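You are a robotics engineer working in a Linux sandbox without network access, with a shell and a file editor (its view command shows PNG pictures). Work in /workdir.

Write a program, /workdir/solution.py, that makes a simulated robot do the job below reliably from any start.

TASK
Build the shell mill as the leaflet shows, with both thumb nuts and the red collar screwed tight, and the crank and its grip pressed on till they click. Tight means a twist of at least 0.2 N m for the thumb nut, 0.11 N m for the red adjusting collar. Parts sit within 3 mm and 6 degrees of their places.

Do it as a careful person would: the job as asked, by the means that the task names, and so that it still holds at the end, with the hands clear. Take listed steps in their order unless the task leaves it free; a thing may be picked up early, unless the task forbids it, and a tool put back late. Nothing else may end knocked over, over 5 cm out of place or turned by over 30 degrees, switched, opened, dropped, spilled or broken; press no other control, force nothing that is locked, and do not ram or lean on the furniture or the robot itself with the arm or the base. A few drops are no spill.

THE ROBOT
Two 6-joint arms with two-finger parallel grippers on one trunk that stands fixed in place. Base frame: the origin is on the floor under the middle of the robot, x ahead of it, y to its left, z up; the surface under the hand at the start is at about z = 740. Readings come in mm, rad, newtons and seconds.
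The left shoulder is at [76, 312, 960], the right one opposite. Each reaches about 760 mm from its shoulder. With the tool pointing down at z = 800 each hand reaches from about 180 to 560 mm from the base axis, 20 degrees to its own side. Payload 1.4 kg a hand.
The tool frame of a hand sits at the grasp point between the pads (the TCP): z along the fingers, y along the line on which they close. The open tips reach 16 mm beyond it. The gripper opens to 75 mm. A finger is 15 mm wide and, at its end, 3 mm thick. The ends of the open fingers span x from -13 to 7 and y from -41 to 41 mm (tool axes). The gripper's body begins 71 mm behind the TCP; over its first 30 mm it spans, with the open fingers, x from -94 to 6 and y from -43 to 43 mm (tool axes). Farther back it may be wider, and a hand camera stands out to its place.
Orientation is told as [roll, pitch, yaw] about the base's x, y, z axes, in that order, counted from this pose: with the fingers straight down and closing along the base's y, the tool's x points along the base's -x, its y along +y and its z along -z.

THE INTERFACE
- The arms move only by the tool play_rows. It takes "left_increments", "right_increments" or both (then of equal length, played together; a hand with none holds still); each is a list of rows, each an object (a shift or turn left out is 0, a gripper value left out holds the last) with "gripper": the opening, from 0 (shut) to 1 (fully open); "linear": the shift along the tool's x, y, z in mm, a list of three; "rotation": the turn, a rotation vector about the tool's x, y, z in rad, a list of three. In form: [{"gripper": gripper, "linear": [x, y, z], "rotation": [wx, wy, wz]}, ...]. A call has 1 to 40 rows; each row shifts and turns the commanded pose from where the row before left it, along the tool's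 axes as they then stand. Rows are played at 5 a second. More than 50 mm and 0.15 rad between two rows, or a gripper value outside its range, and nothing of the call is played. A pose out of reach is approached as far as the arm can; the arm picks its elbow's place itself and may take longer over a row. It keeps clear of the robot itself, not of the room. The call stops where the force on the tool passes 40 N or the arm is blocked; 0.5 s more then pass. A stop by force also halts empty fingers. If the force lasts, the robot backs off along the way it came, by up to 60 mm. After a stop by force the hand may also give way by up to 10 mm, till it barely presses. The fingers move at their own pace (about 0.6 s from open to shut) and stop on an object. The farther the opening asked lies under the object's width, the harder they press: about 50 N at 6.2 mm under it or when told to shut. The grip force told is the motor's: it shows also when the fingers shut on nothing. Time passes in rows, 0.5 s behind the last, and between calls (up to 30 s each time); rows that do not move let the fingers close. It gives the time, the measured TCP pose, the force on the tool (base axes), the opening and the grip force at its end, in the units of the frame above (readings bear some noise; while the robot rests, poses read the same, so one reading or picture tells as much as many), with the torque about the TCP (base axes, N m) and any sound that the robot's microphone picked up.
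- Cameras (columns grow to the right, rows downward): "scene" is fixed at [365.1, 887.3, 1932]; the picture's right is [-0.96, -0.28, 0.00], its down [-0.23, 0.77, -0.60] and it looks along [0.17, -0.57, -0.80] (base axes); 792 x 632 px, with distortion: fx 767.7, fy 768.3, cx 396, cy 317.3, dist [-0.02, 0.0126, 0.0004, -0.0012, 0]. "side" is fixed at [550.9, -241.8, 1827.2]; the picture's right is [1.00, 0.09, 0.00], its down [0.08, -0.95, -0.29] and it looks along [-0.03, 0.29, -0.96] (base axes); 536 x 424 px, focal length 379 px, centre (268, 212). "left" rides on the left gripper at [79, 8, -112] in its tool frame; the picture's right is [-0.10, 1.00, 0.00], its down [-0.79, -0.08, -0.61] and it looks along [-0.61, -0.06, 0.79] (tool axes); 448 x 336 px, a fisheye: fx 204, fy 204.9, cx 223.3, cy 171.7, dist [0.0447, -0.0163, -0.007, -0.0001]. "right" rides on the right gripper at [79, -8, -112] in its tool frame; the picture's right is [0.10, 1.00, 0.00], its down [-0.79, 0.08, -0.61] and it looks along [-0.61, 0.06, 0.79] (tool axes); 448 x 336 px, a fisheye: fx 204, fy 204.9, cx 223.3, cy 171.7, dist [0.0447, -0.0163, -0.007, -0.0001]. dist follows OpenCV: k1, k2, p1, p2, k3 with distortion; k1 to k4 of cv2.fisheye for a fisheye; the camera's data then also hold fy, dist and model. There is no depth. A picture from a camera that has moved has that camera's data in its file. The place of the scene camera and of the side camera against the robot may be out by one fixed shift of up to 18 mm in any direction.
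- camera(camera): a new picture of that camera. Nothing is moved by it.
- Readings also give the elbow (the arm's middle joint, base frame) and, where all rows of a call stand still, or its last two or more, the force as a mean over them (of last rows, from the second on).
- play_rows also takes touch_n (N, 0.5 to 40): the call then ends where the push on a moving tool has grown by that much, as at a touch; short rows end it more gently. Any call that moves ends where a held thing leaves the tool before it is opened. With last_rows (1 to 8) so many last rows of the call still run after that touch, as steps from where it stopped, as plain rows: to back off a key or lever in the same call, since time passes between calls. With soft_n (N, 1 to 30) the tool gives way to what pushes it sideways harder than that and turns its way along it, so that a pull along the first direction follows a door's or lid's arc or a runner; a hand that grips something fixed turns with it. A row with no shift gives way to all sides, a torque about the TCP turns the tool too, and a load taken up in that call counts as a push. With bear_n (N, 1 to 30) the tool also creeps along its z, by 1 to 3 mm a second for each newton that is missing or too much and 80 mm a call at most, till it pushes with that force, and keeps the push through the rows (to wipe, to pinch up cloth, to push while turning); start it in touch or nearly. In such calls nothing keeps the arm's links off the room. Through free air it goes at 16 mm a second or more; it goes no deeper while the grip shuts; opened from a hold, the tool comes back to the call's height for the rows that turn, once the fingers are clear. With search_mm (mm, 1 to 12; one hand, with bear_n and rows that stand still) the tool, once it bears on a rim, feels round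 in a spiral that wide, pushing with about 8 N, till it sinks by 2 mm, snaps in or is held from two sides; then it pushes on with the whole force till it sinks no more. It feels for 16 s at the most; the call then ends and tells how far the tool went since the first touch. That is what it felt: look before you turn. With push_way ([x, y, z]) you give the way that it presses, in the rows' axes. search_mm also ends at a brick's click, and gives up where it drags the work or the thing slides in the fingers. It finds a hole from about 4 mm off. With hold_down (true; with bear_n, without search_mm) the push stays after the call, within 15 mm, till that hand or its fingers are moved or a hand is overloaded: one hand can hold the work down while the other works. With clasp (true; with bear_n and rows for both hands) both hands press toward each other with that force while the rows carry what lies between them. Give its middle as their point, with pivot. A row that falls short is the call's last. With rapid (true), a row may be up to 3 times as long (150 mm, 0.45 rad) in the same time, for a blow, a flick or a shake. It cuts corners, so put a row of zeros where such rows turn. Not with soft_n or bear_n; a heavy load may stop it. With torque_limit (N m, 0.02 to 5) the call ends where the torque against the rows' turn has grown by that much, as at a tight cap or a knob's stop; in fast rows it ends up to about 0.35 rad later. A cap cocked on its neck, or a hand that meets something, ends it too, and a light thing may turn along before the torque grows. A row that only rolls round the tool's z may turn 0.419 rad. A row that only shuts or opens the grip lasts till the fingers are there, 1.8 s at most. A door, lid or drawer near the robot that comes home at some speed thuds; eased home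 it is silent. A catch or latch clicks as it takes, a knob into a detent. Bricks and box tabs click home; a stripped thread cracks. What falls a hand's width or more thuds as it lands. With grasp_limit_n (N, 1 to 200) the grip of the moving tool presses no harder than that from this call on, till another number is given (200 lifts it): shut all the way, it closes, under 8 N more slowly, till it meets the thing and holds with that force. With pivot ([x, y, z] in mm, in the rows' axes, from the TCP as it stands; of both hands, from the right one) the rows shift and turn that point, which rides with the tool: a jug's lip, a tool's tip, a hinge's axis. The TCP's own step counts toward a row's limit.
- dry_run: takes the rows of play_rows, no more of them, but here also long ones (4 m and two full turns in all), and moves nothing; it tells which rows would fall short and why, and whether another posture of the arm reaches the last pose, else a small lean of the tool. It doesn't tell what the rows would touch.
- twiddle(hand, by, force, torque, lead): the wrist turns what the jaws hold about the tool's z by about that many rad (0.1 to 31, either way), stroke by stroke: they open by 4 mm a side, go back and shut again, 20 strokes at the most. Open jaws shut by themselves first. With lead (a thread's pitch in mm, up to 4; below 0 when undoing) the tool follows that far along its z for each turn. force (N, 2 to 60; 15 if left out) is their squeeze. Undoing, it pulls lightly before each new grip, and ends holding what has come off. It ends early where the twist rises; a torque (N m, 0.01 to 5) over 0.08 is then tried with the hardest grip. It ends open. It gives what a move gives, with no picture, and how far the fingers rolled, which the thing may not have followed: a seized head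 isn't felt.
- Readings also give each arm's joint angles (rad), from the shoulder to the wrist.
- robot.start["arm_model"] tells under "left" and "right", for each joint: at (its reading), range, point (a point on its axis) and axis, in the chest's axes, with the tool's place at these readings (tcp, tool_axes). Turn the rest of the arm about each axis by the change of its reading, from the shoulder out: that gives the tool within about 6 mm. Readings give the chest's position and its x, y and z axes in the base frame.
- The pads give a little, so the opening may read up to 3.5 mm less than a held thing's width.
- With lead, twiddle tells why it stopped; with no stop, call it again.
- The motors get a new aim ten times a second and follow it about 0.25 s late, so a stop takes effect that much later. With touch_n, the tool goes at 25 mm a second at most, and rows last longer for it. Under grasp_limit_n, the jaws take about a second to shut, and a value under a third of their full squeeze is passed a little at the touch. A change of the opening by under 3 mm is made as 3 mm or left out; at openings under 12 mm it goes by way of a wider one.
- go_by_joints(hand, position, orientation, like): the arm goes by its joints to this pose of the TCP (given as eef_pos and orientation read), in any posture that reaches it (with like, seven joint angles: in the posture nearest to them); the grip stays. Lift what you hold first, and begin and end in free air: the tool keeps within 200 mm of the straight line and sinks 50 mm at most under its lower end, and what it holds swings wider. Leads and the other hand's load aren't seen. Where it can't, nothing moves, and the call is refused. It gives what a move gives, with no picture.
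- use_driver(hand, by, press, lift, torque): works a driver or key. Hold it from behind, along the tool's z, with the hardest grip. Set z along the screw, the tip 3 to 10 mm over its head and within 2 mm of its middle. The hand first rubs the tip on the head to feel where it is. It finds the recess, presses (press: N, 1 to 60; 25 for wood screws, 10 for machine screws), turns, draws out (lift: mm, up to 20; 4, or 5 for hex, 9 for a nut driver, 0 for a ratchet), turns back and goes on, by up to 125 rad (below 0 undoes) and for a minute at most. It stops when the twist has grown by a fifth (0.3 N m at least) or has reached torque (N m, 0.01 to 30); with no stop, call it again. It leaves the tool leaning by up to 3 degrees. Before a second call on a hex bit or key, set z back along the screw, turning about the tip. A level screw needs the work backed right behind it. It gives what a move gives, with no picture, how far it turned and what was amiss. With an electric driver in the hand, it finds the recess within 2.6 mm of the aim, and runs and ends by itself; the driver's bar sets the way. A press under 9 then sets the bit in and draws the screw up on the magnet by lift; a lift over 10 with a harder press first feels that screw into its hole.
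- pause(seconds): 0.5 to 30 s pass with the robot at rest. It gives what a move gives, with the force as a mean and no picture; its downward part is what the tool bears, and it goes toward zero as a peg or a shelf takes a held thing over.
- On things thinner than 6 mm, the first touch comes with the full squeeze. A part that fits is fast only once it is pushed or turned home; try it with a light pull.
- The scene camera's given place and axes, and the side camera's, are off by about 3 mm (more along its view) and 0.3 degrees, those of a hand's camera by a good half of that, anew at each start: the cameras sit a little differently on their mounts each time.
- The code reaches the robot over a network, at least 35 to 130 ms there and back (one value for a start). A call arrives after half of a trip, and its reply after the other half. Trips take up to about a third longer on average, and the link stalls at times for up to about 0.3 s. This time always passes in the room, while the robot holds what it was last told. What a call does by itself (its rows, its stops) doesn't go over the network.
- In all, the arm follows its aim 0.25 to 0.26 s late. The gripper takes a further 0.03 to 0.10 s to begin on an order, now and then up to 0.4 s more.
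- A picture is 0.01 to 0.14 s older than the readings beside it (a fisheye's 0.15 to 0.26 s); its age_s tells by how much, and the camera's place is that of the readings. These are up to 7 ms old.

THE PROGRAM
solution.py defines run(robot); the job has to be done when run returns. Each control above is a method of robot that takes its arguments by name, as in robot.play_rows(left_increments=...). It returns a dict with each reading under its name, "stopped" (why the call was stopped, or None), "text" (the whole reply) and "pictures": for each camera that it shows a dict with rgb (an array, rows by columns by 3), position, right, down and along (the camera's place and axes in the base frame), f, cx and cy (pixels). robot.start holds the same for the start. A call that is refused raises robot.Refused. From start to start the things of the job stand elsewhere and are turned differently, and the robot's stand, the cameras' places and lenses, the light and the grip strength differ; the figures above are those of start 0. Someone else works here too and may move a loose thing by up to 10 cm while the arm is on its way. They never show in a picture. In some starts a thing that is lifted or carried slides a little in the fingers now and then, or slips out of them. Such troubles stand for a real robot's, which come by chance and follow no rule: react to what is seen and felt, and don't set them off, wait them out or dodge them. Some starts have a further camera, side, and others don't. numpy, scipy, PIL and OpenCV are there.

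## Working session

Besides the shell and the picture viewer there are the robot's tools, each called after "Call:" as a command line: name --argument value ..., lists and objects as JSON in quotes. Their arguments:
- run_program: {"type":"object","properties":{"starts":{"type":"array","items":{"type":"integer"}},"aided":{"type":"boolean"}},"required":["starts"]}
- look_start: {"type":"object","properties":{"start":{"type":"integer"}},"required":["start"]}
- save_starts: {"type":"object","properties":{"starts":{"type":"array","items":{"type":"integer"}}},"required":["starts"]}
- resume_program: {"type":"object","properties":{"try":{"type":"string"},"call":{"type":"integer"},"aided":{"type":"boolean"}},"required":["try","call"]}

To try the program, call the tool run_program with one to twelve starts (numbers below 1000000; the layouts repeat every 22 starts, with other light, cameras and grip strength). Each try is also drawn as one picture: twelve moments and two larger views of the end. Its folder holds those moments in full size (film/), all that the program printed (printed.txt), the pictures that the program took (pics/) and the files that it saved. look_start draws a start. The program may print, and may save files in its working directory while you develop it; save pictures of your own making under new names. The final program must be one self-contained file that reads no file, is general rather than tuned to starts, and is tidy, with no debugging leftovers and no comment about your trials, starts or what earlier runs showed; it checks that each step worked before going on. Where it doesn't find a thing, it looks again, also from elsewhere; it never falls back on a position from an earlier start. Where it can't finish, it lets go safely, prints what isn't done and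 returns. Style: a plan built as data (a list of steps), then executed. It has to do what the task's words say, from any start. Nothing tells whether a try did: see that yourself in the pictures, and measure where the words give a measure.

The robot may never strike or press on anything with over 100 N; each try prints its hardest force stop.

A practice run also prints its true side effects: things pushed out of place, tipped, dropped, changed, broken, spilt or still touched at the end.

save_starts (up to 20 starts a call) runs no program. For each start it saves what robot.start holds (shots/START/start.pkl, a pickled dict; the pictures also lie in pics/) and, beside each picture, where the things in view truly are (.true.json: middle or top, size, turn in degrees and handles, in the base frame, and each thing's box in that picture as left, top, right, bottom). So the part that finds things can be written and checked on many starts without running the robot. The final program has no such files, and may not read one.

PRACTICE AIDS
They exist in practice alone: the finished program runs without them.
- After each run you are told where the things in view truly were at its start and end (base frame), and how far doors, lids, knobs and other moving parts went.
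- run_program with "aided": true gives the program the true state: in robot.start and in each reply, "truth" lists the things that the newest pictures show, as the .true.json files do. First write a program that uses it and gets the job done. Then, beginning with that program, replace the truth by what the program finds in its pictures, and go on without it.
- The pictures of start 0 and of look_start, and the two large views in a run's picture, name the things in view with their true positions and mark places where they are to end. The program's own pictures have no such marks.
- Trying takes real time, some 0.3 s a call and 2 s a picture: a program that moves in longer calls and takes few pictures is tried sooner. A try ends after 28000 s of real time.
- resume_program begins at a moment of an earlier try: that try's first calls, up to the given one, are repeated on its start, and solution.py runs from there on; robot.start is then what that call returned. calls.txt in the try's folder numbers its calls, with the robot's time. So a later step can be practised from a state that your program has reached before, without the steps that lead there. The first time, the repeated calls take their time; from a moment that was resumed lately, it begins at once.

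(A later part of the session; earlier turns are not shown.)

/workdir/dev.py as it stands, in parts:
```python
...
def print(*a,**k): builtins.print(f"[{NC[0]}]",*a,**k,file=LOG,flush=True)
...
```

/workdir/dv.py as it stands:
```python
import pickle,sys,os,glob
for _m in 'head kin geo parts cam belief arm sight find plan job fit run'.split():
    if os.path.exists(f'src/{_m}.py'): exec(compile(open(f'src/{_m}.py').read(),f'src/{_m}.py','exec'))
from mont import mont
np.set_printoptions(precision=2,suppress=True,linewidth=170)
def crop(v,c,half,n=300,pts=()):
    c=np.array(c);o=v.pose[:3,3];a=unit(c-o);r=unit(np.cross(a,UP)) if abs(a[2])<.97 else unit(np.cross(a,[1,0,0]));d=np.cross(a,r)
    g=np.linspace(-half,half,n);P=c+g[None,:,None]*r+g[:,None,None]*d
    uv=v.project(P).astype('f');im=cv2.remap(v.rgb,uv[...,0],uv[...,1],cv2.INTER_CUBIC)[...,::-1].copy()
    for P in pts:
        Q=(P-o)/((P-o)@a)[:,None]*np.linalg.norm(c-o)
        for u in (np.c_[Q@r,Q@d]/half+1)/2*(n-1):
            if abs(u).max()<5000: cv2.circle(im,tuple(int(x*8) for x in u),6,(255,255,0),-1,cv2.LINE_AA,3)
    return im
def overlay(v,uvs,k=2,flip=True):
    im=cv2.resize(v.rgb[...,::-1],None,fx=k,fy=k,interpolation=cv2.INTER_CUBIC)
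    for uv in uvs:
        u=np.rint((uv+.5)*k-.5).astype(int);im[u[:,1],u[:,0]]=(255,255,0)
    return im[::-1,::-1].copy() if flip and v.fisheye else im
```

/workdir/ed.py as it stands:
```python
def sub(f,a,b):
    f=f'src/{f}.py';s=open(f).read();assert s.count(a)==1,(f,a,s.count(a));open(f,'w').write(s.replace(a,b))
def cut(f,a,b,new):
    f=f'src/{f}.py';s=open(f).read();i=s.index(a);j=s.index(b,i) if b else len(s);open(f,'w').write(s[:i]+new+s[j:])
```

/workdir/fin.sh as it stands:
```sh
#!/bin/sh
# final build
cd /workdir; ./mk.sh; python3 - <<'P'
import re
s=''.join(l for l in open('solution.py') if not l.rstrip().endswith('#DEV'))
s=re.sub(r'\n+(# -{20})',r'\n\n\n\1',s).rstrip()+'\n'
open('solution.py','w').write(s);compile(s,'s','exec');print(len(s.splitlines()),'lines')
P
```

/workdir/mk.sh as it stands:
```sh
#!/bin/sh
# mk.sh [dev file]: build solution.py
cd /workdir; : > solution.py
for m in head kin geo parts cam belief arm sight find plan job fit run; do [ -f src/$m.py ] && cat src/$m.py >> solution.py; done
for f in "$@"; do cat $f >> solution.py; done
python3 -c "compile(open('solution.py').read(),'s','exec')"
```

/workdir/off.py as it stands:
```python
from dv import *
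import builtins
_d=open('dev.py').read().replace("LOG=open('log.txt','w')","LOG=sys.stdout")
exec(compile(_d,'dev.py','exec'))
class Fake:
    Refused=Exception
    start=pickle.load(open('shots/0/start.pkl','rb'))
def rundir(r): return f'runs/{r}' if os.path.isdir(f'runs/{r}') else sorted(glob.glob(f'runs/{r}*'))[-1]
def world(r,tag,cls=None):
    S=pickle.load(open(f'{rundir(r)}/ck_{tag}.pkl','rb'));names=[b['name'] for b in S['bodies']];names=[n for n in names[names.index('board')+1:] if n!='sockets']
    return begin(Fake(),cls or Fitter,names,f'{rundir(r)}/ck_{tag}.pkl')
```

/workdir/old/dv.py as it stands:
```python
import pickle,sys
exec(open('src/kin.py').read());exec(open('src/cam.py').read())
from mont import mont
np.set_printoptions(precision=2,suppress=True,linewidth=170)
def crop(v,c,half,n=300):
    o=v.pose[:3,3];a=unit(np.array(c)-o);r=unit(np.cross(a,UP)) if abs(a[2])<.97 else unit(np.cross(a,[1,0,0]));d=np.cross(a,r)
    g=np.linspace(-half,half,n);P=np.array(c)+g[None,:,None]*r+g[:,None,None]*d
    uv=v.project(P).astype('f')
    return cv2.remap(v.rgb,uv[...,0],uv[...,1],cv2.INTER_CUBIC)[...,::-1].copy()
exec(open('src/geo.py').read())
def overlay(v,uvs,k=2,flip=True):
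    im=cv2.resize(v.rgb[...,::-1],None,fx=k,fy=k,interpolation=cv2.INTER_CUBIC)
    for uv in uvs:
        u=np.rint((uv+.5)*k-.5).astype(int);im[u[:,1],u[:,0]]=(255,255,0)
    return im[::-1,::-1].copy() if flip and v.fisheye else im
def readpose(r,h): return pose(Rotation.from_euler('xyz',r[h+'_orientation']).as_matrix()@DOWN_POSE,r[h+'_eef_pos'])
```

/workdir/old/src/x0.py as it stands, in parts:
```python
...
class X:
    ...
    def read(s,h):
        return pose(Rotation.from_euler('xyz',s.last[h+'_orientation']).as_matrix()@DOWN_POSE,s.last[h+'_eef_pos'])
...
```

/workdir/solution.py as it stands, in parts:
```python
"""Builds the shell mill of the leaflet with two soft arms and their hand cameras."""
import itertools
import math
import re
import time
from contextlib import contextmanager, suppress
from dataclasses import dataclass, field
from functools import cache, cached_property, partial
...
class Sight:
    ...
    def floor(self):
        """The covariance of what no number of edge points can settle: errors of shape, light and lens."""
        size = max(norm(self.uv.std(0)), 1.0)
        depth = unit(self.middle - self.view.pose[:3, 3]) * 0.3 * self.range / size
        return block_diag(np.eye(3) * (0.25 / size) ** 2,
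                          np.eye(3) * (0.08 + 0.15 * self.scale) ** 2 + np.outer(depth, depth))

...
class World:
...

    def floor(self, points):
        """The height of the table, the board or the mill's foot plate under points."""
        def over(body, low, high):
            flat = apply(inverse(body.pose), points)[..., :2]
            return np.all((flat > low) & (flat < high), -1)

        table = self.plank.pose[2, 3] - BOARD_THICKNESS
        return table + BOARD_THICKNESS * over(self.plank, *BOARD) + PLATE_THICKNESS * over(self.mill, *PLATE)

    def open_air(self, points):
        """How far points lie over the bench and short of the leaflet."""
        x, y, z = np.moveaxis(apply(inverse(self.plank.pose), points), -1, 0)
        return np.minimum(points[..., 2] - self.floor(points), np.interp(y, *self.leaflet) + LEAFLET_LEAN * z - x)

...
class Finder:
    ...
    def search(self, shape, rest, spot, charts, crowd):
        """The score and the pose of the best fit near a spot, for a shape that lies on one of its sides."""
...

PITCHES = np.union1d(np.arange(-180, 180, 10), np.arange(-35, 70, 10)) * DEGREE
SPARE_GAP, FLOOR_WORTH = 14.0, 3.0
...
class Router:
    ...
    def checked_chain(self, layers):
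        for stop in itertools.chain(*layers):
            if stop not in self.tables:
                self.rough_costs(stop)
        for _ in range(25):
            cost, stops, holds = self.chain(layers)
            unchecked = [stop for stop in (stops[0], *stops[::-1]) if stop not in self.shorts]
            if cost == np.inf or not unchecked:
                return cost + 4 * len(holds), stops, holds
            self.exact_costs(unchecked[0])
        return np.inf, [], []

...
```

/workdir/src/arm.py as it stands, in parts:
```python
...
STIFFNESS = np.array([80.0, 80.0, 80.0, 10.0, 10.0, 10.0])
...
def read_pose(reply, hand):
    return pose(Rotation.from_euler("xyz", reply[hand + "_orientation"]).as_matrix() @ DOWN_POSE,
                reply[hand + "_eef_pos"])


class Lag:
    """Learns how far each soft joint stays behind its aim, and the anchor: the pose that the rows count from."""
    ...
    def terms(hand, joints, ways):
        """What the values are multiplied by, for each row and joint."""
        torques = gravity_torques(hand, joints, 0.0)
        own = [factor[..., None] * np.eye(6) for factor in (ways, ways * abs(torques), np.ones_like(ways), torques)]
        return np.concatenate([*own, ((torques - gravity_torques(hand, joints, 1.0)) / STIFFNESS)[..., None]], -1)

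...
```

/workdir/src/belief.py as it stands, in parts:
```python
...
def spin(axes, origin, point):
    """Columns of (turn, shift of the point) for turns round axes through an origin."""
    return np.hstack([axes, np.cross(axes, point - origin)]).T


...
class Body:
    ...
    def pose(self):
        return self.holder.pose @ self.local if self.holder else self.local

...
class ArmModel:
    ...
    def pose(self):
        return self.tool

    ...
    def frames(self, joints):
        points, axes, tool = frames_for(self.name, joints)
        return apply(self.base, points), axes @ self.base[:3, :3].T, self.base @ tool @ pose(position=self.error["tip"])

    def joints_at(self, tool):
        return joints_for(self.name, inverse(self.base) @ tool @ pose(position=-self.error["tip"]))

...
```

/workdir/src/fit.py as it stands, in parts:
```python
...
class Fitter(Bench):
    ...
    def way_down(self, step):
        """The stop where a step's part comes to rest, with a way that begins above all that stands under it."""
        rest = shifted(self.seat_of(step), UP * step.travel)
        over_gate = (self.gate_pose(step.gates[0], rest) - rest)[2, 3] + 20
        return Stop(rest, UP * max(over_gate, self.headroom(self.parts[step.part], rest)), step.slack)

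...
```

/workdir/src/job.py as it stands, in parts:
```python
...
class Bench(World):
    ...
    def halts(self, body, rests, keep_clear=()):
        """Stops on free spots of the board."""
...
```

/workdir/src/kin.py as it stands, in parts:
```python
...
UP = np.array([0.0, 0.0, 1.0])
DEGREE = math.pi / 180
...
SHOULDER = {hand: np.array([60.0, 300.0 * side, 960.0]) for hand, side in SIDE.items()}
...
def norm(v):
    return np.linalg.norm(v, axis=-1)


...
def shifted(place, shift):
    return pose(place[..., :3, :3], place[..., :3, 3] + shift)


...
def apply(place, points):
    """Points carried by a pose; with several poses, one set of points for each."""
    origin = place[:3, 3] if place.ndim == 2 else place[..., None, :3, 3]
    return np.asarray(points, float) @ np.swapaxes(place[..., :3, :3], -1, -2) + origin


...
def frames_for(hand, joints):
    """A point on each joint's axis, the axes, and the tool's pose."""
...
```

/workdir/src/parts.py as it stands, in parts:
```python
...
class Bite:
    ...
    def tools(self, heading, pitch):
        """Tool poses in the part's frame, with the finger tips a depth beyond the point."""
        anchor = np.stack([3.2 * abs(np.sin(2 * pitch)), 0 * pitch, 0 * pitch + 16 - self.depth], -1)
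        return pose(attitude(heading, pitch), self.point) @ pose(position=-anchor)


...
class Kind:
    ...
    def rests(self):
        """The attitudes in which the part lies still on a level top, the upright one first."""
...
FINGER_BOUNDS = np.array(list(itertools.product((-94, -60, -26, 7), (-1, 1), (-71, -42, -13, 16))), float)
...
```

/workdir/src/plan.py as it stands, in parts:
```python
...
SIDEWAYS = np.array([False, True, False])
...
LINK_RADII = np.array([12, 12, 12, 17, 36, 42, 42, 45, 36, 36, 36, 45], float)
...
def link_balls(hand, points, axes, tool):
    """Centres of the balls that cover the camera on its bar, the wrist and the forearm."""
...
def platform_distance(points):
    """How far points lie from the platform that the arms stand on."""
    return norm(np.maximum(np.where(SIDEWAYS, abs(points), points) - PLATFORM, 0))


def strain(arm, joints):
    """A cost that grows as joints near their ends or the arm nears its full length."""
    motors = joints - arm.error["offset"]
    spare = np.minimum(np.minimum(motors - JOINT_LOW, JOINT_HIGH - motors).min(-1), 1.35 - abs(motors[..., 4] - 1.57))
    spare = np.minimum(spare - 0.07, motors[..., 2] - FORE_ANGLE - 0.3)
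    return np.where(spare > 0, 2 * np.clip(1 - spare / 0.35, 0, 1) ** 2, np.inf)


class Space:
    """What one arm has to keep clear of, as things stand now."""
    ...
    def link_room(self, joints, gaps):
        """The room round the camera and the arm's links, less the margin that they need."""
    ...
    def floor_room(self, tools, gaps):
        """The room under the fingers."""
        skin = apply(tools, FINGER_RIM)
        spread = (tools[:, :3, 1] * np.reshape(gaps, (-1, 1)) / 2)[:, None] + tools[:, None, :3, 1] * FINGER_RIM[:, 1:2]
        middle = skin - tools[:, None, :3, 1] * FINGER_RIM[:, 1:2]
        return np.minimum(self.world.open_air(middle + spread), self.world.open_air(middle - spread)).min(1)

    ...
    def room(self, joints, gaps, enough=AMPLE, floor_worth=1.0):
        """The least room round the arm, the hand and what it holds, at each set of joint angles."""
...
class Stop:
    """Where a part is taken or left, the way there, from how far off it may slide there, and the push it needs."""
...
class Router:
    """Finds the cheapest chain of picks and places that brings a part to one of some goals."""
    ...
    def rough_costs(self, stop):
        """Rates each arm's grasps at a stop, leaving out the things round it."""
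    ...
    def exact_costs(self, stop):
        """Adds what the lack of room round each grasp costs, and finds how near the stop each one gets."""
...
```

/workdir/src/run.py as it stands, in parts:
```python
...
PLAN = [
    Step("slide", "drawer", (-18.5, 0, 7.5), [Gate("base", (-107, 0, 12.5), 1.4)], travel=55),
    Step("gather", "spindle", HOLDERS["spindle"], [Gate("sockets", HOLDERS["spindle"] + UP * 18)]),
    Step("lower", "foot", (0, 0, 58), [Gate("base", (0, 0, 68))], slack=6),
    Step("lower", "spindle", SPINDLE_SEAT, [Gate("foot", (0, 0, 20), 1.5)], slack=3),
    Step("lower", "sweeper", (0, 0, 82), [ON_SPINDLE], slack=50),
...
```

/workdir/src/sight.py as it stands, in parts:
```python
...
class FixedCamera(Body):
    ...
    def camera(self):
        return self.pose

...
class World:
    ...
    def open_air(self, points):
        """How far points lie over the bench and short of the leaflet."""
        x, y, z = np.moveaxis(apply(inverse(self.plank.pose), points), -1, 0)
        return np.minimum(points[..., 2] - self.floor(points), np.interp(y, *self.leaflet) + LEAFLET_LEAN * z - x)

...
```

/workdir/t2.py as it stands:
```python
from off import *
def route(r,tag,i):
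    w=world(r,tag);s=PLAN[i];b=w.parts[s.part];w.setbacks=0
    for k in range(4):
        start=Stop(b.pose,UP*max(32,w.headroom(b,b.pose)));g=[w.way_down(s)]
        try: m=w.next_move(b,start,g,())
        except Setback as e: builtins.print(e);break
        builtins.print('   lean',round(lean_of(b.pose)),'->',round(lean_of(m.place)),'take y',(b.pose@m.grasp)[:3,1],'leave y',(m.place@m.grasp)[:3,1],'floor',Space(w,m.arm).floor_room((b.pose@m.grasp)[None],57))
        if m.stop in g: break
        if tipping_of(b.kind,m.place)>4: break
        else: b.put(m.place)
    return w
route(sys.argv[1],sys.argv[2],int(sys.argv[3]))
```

View /workdir/v/a.jpg

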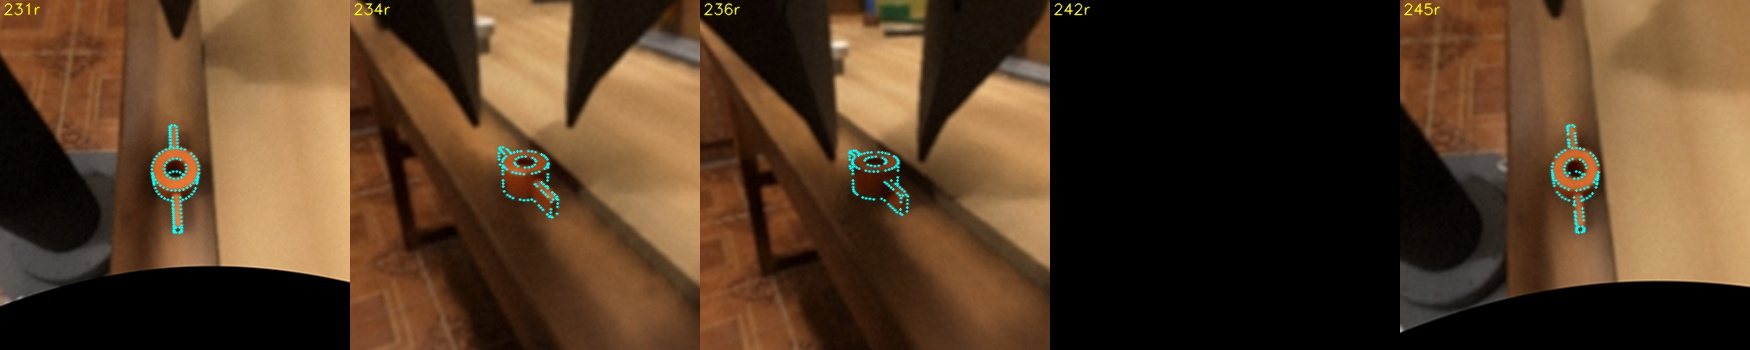

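```bash
cd /workdir && cat > g2.py <<'E'
from off import *
w=world('038_start53','f237');a=w.arms['right'];s=Space(w,a,[w.parts['sweeper']])
print(a.joints,s.room(a.joints[None],a.gap),s.link_room(a.joints[None],np.array([a.gap])),s.floor_room(a.tool[None],a.gap),strain(a,a.joints))
def phantom(a,j):
    p,ax,t=a.frames(j);L=spin(ax,p,t[:3,3])*np.repeat([1,1e-3],3)[:,None]
    tau=(Lag.terms(a.name,j,np.ones(6))-Lag.terms(a.name,j,np.zeros(6)))@a.lag.values*STIFFNESS
    M=np.linalg.inv(L.T)[3:]*tau
    return max(norm(M@np.array(s)) for s in itertools.product((-1,1),repeat=6)).round(1),tau,norm(M.T)
print(phantom(a,a.joints),a.points[3]-SHOULDER['right'],a.points[4]-SHOULDER['right']);print(phantom(a,a.home))
for r,t in (('038_start53','f167'),('038_start56','f167'),('038_start63','f170')):
    w=world(r,t);b=w.parts['foot'];w.setbacks=0;R=Router(w,b);g=w.way_down(PLAN[2]);st=Stop(b.pose,UP*32)
    for x in (st,g):
        R.rough_costs(x);n=np.isfinite(R.tables[x]).sum();R.exact_costs(x);print(r,n,np.isfinite(R.tables[x]).sum(),R.tables[x].min(),x.way)
    print([(a.name,a.gap,abs(a.joints-a.home).max().round(2)) for a in w.arms.values()])
E
python3 g2.py; sed -n 235,240p runs/038_start53/calls.txt | cut -c1-250
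```

```text
[237] [ 0.45  0.11  2.86 -0.34  1.23 -0.53] [-0.33] [4.3] [-0.33] 0.9082310731604977
[237] (7.8, array([0.37, 0.8 , 0.56, 0.09, 0.11, 0.06]), array([1.99, 6.07, 2.26, 0.76, 0.28, 0.32])) [129.16  49.82  31.08] [162.5   65.52 -33.09]
[237] (7.2, array([0.37, 0.89, 0.71, 0.08, 0.1 , 0.06]), array([1.39, 3.38, 4.02, 0.33, 0.12, 0.23]))
[167] 038_start53 48 38 0.00013365083214928294 [ 0.  0. 32.]
[167] 038_start53 46 8 1.4667270095714429 [ 0.  0. 30.]
[167] [('left', 0.0, 1.31), ('right', 40.2, 0.01)]
[167] 038_start56 48 40 0.00024978416056580004 [ 0.  0. 32.]
[167] 038_start56 33 8 1.4706925723186028 [ 0.  0. 30.]
[167] [('left', 0.0, 1.14), ('right', 0.0, 0.0)]
[170] 038_start63 48 40 4.846167566500602e-05 [ 0.  0. 32.]
[170] 038_start63 35 8 1.4711379156796656 [ 0.  0. 30.]
[170] [('left', 0.0, 1.16), ('right', 0.0, 0.01)]
235 446.4 s play_rows
236 446.8 s camera
237 447.9 s play_rows
238 448.7 s play_rows
239 449.7 s play_rows
240 453.0 s play_rows
```

```bash
cd /workdir && cat > g2.py <<'E'
from off import *
w=world('038_start53','f237');arm=w.arms['right'];self=Space(w,arm,[w.parts['sweeper']]);joints=arm.joints[None];gaps=np.array([arm.gap])
balls = link_balls(arm.name, *arm.frames(joints))
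print(balls[0].round(),arm.error['stand'],arm.error['offset'])
print('bench',np.minimum(self.tree.query(balls, distance_upper_bound=80)[0], self.world.open_air(balls) + 3)-LINK_RADII-5)
points, axes, tool = frames_for(arm.name, joints - arm.error["offset"])
ends = np.concatenate([link_balls(arm.name, points, axes, tool)[:, 3:8], tool[:, None, :3, 3]], 1)
sizes = np.append(LINK_RADII[3:8], 30.0)
bounds = np.where(SIDEWAYS, np.multiply.outer(gaps / 2 + 24, FINGER_BOUNDS), FINGER_BOUNDS)
print(platform_distance(ends) - sizes - 12, (4 * platform_distance(apply(tool, bounds) - 10 * UP) - 40).min(),ends[0,0])
upper = points[:, 1:2] + (points[:, 2:3] - points[:, 1:2]) * np.linspace(-0.25, 1, 6)[:, None]
print(norm(ends[:, :, None] - upper[:, None]).min(2) - sizes - 55)
for r,t in (('038_start53','f167'),('038_start56','f167'),('038_start63','f170')):
    w=world(r,t);b=w.parts['foot'];w.setbacks=0;R=Router(w,b);g=w.way_down(PLAN[2]);st=Stop(b.pose,UP*32)
    H=w.halts(b,b.kind.rests[:1])
    P=np.round(np.arctan2(-R.grasps.tools[:,2,0],-R.grasps.tools[:,2,2])/DEGREE).astype(int)
    for x in (g,st,*H):
        R.rough_costs(x);R.exact_costs(x);ok=[sorted(set(P[np.isfinite(c)].tolist())) for c in R.costs[x]]
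        builtins.print([o if x is g else (o[0],o[-1]) if o else () for o in ok],end=' ')
    print(len(H))
E
python3 g2.py
```

```text
[237] [[ 217. -253.  858.]
 [ 211. -273.  844.]
 [ 201. -291.  829.]
 [ 193. -307.  814.]
 [ 235. -212.  889.]
 [ 222. -235.  926.]
 [ 261. -215.  952.]
 [ 189. -250.  991.]
 [ 166. -261. 1049.]
 [ 143. -272. 1106.]
 [ 120. -283. 1164.]
 [  96. -293. 1222.]] [ -4.81 -15.46  -1.26] [ 0.01  0.   -0.01 -0.    0.    0.  ]
[237] bench [[104.2   89.84  75.47  55.04 111.22 142.04 167.8  204.08 270.72 328.35 385.99 434.63]]
[237] [[ 4.3  42.6  52.86 97.54 96.95 48.84]] 97.87225528975921 [ 193.3  -292.6   813.11]
[237] [[ 74.41 101.1   70.61 110.31  25.48 170.01]]
[[55, 60, 65, 70], [55, 60, 65, 70]] [(-40, 55), (-30, 55)] [(-35, 55), (-40, 55)] [(-35, 55), (-30, 55)] [(-40, 55), (45, 55)] [(45, 55), (-40, 55)] [(-35, 55), (-40, 55)] [(-40, 55), (55, 55)] [(-40, 55), (-40, 55)] [(), (-40, 55)] [(), (-40, 55)] [(-40, 55), (-35, 55)] [(-20, 55), ()] [(), (-40, 55)] [167] 12
[[55, 60, 65, 70], [55, 60, 65, 70]] [(-40, 55), (-40, 55)] [(-40, 55), (-40, 55)] [(40, 55), (-40, 55)] [(50, 55), (-40, 55)] [(), (-35, 55)] [(), (-40, 55)] [(), (-40, 55)] [(50, 55), (-40, 55)] [(), (-40, 55)] [(-40, 55), ()] [(-40, 55), ()] [(-30, 55), (-40, 55)] [(-35, 55), ()] [167] 12
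[[55, 60, 65, 70], [55, 60, 65, 70]] [(-40, 55), (-40, 55)] [(-40, 55), (-40, 55)] [(-40, 55), (-40, 55)] [(-40, 55), (-40, 55)] [(50, 55), (-15, 55)] [(), (-40, 55)] [(), (25, 55)] [(), (-40, 55)] [(), (-40, 55)] [(-30, 55), ()] [(-40, 55), (-40, 55)] [(-40, 55), (-30, 55)] [(), (-40, 55)] [170] 12
```

```bash
cd /workdir && cat > g2.py <<'E'
from off import *
for r,t in (('038_start53','f167'),('038_start56','f167'),('038_start63','f170')):
    w0=world(r,'2');w=world(r,t);b=w.parts['foot'];w.setbacks=0;R=Router(w,b);g=w.way_down(PLAN[2])
    print((w.mill.pose-w0.mill.pose)[:3,3])
    s=R.spaces[1];bite=b.kind.bites[0]
    for p in (45,50,52.5,55,57.5,60):
        o=[s.room(s.arm.joints_at(shifted(g.place@bite.tools(np.array(0.),np.array(p*DEGREE)),np.outer([0,3,6,10,30],UP))),36.,10.,3.)]
        T=pose(position=b.pose[:3,3])@bite.tools(np.array(1.1),np.array(p*DEGREE))
        print(p,o,s.room(s.arm.joints_at(T[None]),36.,10.,3.))
E
python3 g2.py
```

```text
[167] [ 0.   -0.21  0.  ]
[167] 45 [array([0.61, 1.  , 1.  , 1.  , 3.32])] [10.]
[167] 50 [array([0.94, 1.  , 1.  , 1.  , 7.17])] [7.89]
[167] 52.5 [array([1.  , 1.  , 1.  , 1.81, 9.96])] [6.72]
[167] 55 [array([ 1.  ,  1.3 ,  2.17,  3.  , 10.  ])] [5.51]
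[167] 57.5 [array([ 1.07,  2.68,  3.59,  5.1 , 10.  ])] [4.27]
[167] 60 [array([ 0.93,  2.43,  4.3 ,  7.76, 10.  ])] [-0.02]
[167] [0.29 0.48 0.  ]
[167] 45 [array([0.61, 1.  , 1.  , 1.  , 3.32])] [10.]
[167] 50 [array([0.94, 1.  , 1.  , 1.  , 7.17])] [10.]
[167] 52.5 [array([1.  , 1.  , 1.  , 1.81, 9.96])] [10.]
[167] 55 [array([ 1.  ,  1.3 ,  2.17,  3.  , 10.  ])] [10.]
[167] 57.5 [array([ 1.07,  2.68,  3.59,  5.1 , 10.  ])] [6.92]
[167] 60 [array([ 0.93,  2.43,  4.3 ,  7.76, 10.  ])] [0.18]
[170] [ 0.48 -0.19 -0.  ]
[170] 45 [array([0.61, 1.  , 1.  , 1.  , 3.32])] [10.]
[170] 50 [array([0.94, 1.  , 1.  , 1.  , 7.17])] [10.]
[170] 52.5 [array([1.  , 1.  , 1.  , 1.81, 9.96])] [10.]
[170] 55 [array([ 1.  ,  1.3 ,  2.17,  3.  , 10.  ])] [10.]
[170] 57.5 [array([ 1.07,  2.68,  3.59,  5.1 , 10.  ])] [6.86]
[170] 60 [array([ 0.93,  2.43,  4.3 ,  7.76, 10.  ])] [0.12]
```

```bash
cd /workdir && cat > exp9.py <<'E'
def run(robot):
    def show(r): print(r['right_eef_pos'],r['right_orientation'],r['right_wrist_force'],r['right_wrist_torque'],r['right_joint angles'],r.get('stopped'))
    r=robot.pause(seconds=.5);show(r)
    d=read_pose(r,'right')[:3,:3].T@[0,0,-1.5]
    for k in range(8):
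        r=robot.play_rows(right_increments=[{'linear':d.tolist()}]);show(r)
        if r['stopped']: break
    robot.camera(camera='scene');robot.camera(camera='right')
E
./mk.sh exp9.py
```

```text
(no output)
```

Call:
resume_program --try "038_start53" --call 236 --aided true

```text
start 53: the program ran to its end; ended at 455 s after 11 calls; force stops 0; side effects: smill board is still touched; picture: runs/039_start53/film.png
truly, at the start (base frame, mm): meal drawer middle [500.0, -230.0, 771.0], turned -90.0 degrees; brass foot bush middle [307.0, 42.0, 759.0], turned -75.0 degrees; mill spindle middle [530.0, 95.0, 822.0], turned -90.0 degrees; orange sweeper middle [256.0, -166.0, 746.0], turned 91.0 degrees; cone burr middle [263.0, 155.0, 759.0], turned 39.0 degrees; feed worm middle [436.0, -385.0, 761.0], turned 111.0 degrees; burr housing middle [562.0, 369.0, 765.0], turned 105.0 degrees; ring burr middle [390.0, -315.0, 762.0], turned -69.0 degrees; green hopper middle [314.0, -474.0, 769.0], turned 86.0 degrees; finger guard middle [348.0, 218.0, 756.0], turned -20.0 degrees; mill bridge middle [512.0, 173.0, 759.0], turned -17.0 degrees; white top bush middle [302.0, 1.0, 760.0], turned -73.0 degrees; burr brush middle [490.0, 320.0, 794.0], turned -90.0 degrees; thumb nut middle [621.0, -125.0, 747.0], turned -75.0 degrees; thumb nut middle [370.0, -102.0, 756.0], turned -179.0 degrees; red adjusting collar middle [382.0, 401.0, 757.0], turned 136.0 degrees
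truly, at the end (base frame, mm): meal drawer middle [484.0, -49.0, 779.0], turned -90.0 degrees; brass foot bush middle [505.0, -50.0, 817.0], turned -141.0 degrees; mill spindle middle [505.0, -50.0, 883.0], turned -100.0 degrees; orange sweeper middle [256.0, -166.0, 746.0], turned 91.0 degrees; cone burr middle [263.0, 155.0, 759.0], turned 39.0 degrees; feed worm middle [436.0, -385.0, 761.0], turned 111.0 degrees; burr housing middle [562.0, 369.0, 765.0], turned 105.0 degrees; ring burr middle [390.0, -315.0, 762.0], turned -69.0 degrees; green hopper middle [314.0, -474.0, 769.0], turned 86.0 degrees; finger guard middle [348.0, 218.0, 756.0], turned -20.0 degrees; mill bridge middle [512.0, 173.0, 759.0], turned -17.0 degrees; white top bush middle [302.0, 1.0, 760.0], turned -73.0 degrees; burr brush middle [490.0, 320.0, 794.0], turned -90.0 degrees; thumb nut middle [570.0, -300.0, 756.0], turned -165.0 degrees; thumb nut middle [290.0, -262.0, 756.0], turned 120.0 degrees; red adjusting collar middle [382.0, 402.0, 756.0], turned 136.0 degrees
[253.9, -168.3, 766.4] [0.013, -0.609, 1.063] [0.1, 0.0, 3.0] [-0.09, 0.05, -0.03] [0.443, 0.096, 0.0, 2.866, -0.332, 1.222, -0.531] None
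[254.1, -168.2, 765.2] [0.012, -0.609, 1.061] [-1.5, 1.2, 4.9] [-0.07, 0.02, -0.09] [0.443, 0.106, 0.0, 2.866, -0.34, 1.222, -0.531] None
[254.5, -167.9, 765.0] [0.011, -0.611, 1.063] [-3.2, -0.7, 6.5] [-0.15, 0.05, -0.11] [0.442, 0.108, 0.0, 2.866, -0.346, 1.222, -0.531] None
[255.4, -167.6, 764.9] [0.007, -0.62, 1.063] [-3.4, 0.0, 11.8] [-0.2, -0.02, -0.11] [0.44, 0.113, 0.0, 2.869, -0.361, 1.218, -0.531] None
[256.1, -167.2, 764.7] [0.005, -0.623, 1.065] [-4.3, -0.9, 12.6] [-0.25, -0.1, -0.14] [0.44, 0.115, 0.0, 2.871, -0.372, 1.218, -0.531] None
[257.0, -166.9, 764.4] [0.002, -0.628, 1.066] [-7.3, -1.3, 15.7] [-0.24, -0.08, -0.23] [0.438, 0.12, 0.0, 2.873, -0.382, 1.216, -0.532] None
[257.8, -166.4, 764.7] [0.002, -0.634, 1.067] [-4.2, -2.5, 17.0] [-0.27, -0.12, -0.16] [0.436, 0.124, 0.0, 2.873, -0.391, 1.213, -0.531] None
[258.7, -165.7, 764.4] [-0.002, -0.64, 1.07] [-6.3, -3.5, 18.7] [-0.29, -0.21, -0.17] [0.438, 0.127, 0.0, 2.876, -0.405, 1.211, -0.531] None
[261.4, -163.7, 763.9] [-0.012, -0.653, 1.079] [-6.9, -4.5, 21.3] [-0.29, -0.2, -0.15] [0.44, 0.141, 0.0, 2.876, -0.433, 1.211, -0.531] None
```

```bash
cd /workdir && python3 - <<'E'
from ed import *
sub('sight','''    def floor(self, points):
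        """The height of the table, the board or the mill's foot plate under points."""''','''    def floor(self, points, rim=0.0):
        """The height of the table, the board or the mill's foot plate under points, or within a rim of them."""''')
sub('sight','np.all((flat > low) & (flat < high), -1)','np.all((flat > low - rim) & (flat < high + rim), -1)')
sub('sight','''        return np.minimum(points[..., 2] - self.floor(points), np.interp''','''        floor = self.floor(points, rim=0.0 if self.setbacks else 2.5)
        return np.minimum(points[..., 2] - floor, np.interp''')
sub('plan','np.union1d(np.arange(-180, 180, 10), np.arange(-35, 70, 10)) * DEGREE','np.radians(sorted([*range(-180, 180, 10), *range(-35, 70, 10), 57.5]))')
sub('plan','for _ in range(25):','for _ in range(25 + 10 * self.world.setbacks):')
E
python3 t2.py 038_start53 4 4 | tail -4; python3 t2.py 038_start56 f167 2 | tail -3;python3 t2.py 038_start56 4 4 | tail -9; ./fin.sh; python3 lint.py; awk 'length>120' solution.py | wc -l; cp solution.py old/final_a.py; tail -58 solution.py | head -8; tail -22 solution.py
python3 - <<'E'
import glob,re
for d in sorted(glob.glob('/workdir/runs/038*')):
    L=open(d+'/log.txt').read();o=[]
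    for a,b in (('14','15'),('15','16'),('16','17')):
        m=re.search(rf'CHECKPOINT {a} .*?CHECKPOINT {b} ',L,re.S)[0]
        t=re.findall(r'tighten (\S+) (\S+) (\S+)',m);p=[float(x) for x in re.findall(r'piece (\S+)',m)]
        o.append(f"{t[-2][1]},{t[-1][1]} (eff {t[-1][0]}) free {sorted(p)[len(p)//2] if p else None}")
    print(d[-7:],' | '.join(o))
E
```

```text
   lean 0 -> 0 take y [-0.02  1.   -0.  ] leave y [-0.87  0.5   0.  ] floor [3.06]
  route sweeper cost 11.2 n 1 checked 2
[228]   move left (0, 0, 8.5) from [-209. -104.    6.] h-120 p50 to [ 0.  0. 82.] h0 p50 short 31.0 cpu 1.6
   lean 0 -> 0 take y [ 0.87 -0.5   0.  ] leave y [-0.01  1.    0.  ] floor [2.02]
  route foot cost 6.3 n 1 checked 2
[167]   move right (0, 0, 16.3) from [-211.   85.   10.] h49 p58 to [ 0.  0. 58.] h-0 p58 short 6.0 cpu 1.9
   lean 0 -> 0 take y [-0.76  0.65  0.  ] leave y [ 0.  1. -0.] floor [9.82]
  route sweeper cost 35.8 n 2 checked 8
[226]   move right [ 2.05 -5.64  4.  ] from [ 104. -175.   -2.] h-9 p39 to [-133. -401.    9.] h-30 p40 short 0.0 cpu 4.3
   lean 91 -> 90 take y [ 0.16  0.99 -0.  ] leave y [0.5  0.86 0.06] floor [1.62]
  route sweeper cost 17.6 n 1 checked 8
[226]   move right [ 2.05 -5.64  4.  ] from [-128. -404.    8.] h-30 p-10 to [ 0. -0. 82.] h20 p80 short 0.0 cpu 3.8
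   lean 90 -> 0 take y [0.5  0.86 0.06] leave y [-0.34  0.94  0.  ] floor [1.53]
2664 lines
unused local motion {'lens'}
unused local gather {'step'}
attrs never read set()
defs never used {'screw', 'press'}
globals never read set()
0
            if min(felt[-2:]) >= wish:
                return
            snug = np.median(felt[-5:]) > WRIST_FRICTION
        raise Setback(f"the {body.name} doesn't come tight")


# ---------------------------------------------------------------- the plan



def persevere(fitter, action, remedy):
    """Tries an action, and after each setback a remedy and then the action again; tells if it worked."""
    for fitter.setbacks in range(ATTEMPTS):
        try:
            if fitter.setbacks:
                remedy()
            action()
            return True
        except (Setback, ValueError, fitter.robot.Refused) as trouble:
            print("Setback:", trouble)
    return False


def run(robot):
    fitter, left = Fitter(robot, dict.fromkeys(step.part for step in PLAN)), list(PLAN)
    if persevere(fitter, fitter.prepare, lambda: None):
        while left and persevere(fitter, lambda: fitter.perform(left[0]), lambda: fitter.recover(left[0])):
            left.pop(0)
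        persevere(fitter, fitter.free_hands, lambda: None)
    print("Not done: " + ", ".join(f"{step.skill} ({step.part})" for step in left) if left else "The mill is built.")
start44 0.42,0.47 (eff 1.05) free 0.14 | 0.43,0.47 (eff 1.07) free 0.16 | 0.68,0.63 (eff 0.7) free 0.12
start47 0.48,0.45 (eff 1.07) free 0.12 | 0.47,0.42 (eff 1.07) free 0.2 | 0.33,0.75 (eff 1.0) free 0.13
start48 0.46,0.49 (eff 1.11) free 0.12 | 0.45,0.48 (eff 0.99) free 0.26 | 0.59,0.67 (eff 0.67) free 0.15
start49 0.47,0.48 (eff 1.12) free 0.1 | 0.44,0.44 (eff 1.12) free 0.21 | 0.34,0.5 (eff 0.62) free 0.12
start53 0.54,0.46 (eff 0.94) free 0.1 | 0.47,0.47 (eff 1.18) free None | 0.35,0.55 (eff 0.61) free 0.13
start54 0.45,0.45 (eff 1.0) free 0.09 | 0.42,0.57 (eff 1.07) free 0.12 | 0.54,0.75 (eff 0.78) free 0.12
start55 0.56,0.5 (eff 1.03) free 0.09 | 0.45,0.5 (eff 1.04) free 0.22 | 0.46,0.59 (eff 0.58) free 0.08
start56 0.43,0.45 (eff 1.19) free 0.11 | 0.56,0.46 (eff 1.17) free 0.21 | 0.34,0.32 (eff 0.74) free 0.11
start62 0.42,0.43 (eff 1.12) free 0.11 | 0.43,0.43 (eff 1.1) free 0.12 | 0.53,1.13 (eff 0.89) free 0.1
start63 0.43,0.45 (eff 1.04) free 0.09 | 0.43,0.45 (eff 1.11) free 0.21 | 0.33,0.75 (eff 0.64) free 0.11
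start64 0.47,0.46 (eff 0.95) free 0.09 | 0.43,0.45 (eff 0.98) free 0.27 | 1.12,1.01 (eff 0.95) free 0.11
start65 0.47,0.45 (eff 1.09) free 0.1 | 0.42,0.42 (eff 1.03) free 0.19 | 0.6,0.8 (eff 0.71) free 0.1
```

```bash
cd /workdir && python3 - <<'E'
from ed import *
sub('run','except (Setback, ValueError, fitter.robot.Refused) as trouble:','except Exception as trouble:  # a refused call or a failed fit counts too: the hands must still be freed')
sub('head','''"""Builds the shell mill of the leaflet with two soft arms and their hand cameras."""''','''"""Builds the shell mill of the leaflet with two soft arms and their hand cameras.

The steps are listed in PLAN, at the end. The parts are found by matching their shapes to pictures, which also tell
how the arms differ from their readings. One hand fits each part while the other hand's camera watches. A step counts
as done once the part is seen on its seat, a thread withstands its twist and a push fit has clicked.
Lengths are in millimetres.
"""''')
E
./fin.sh; python3 lint.py; awk 'length>120' solution.py | wc -l; cp solution.py old/final_a.py
```

```text
2670 lines
unused local motion {'lens'}
unused local gather {'step'}
attrs never read set()
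defs never used {'screw', 'press'}
globals never read set()
0
```

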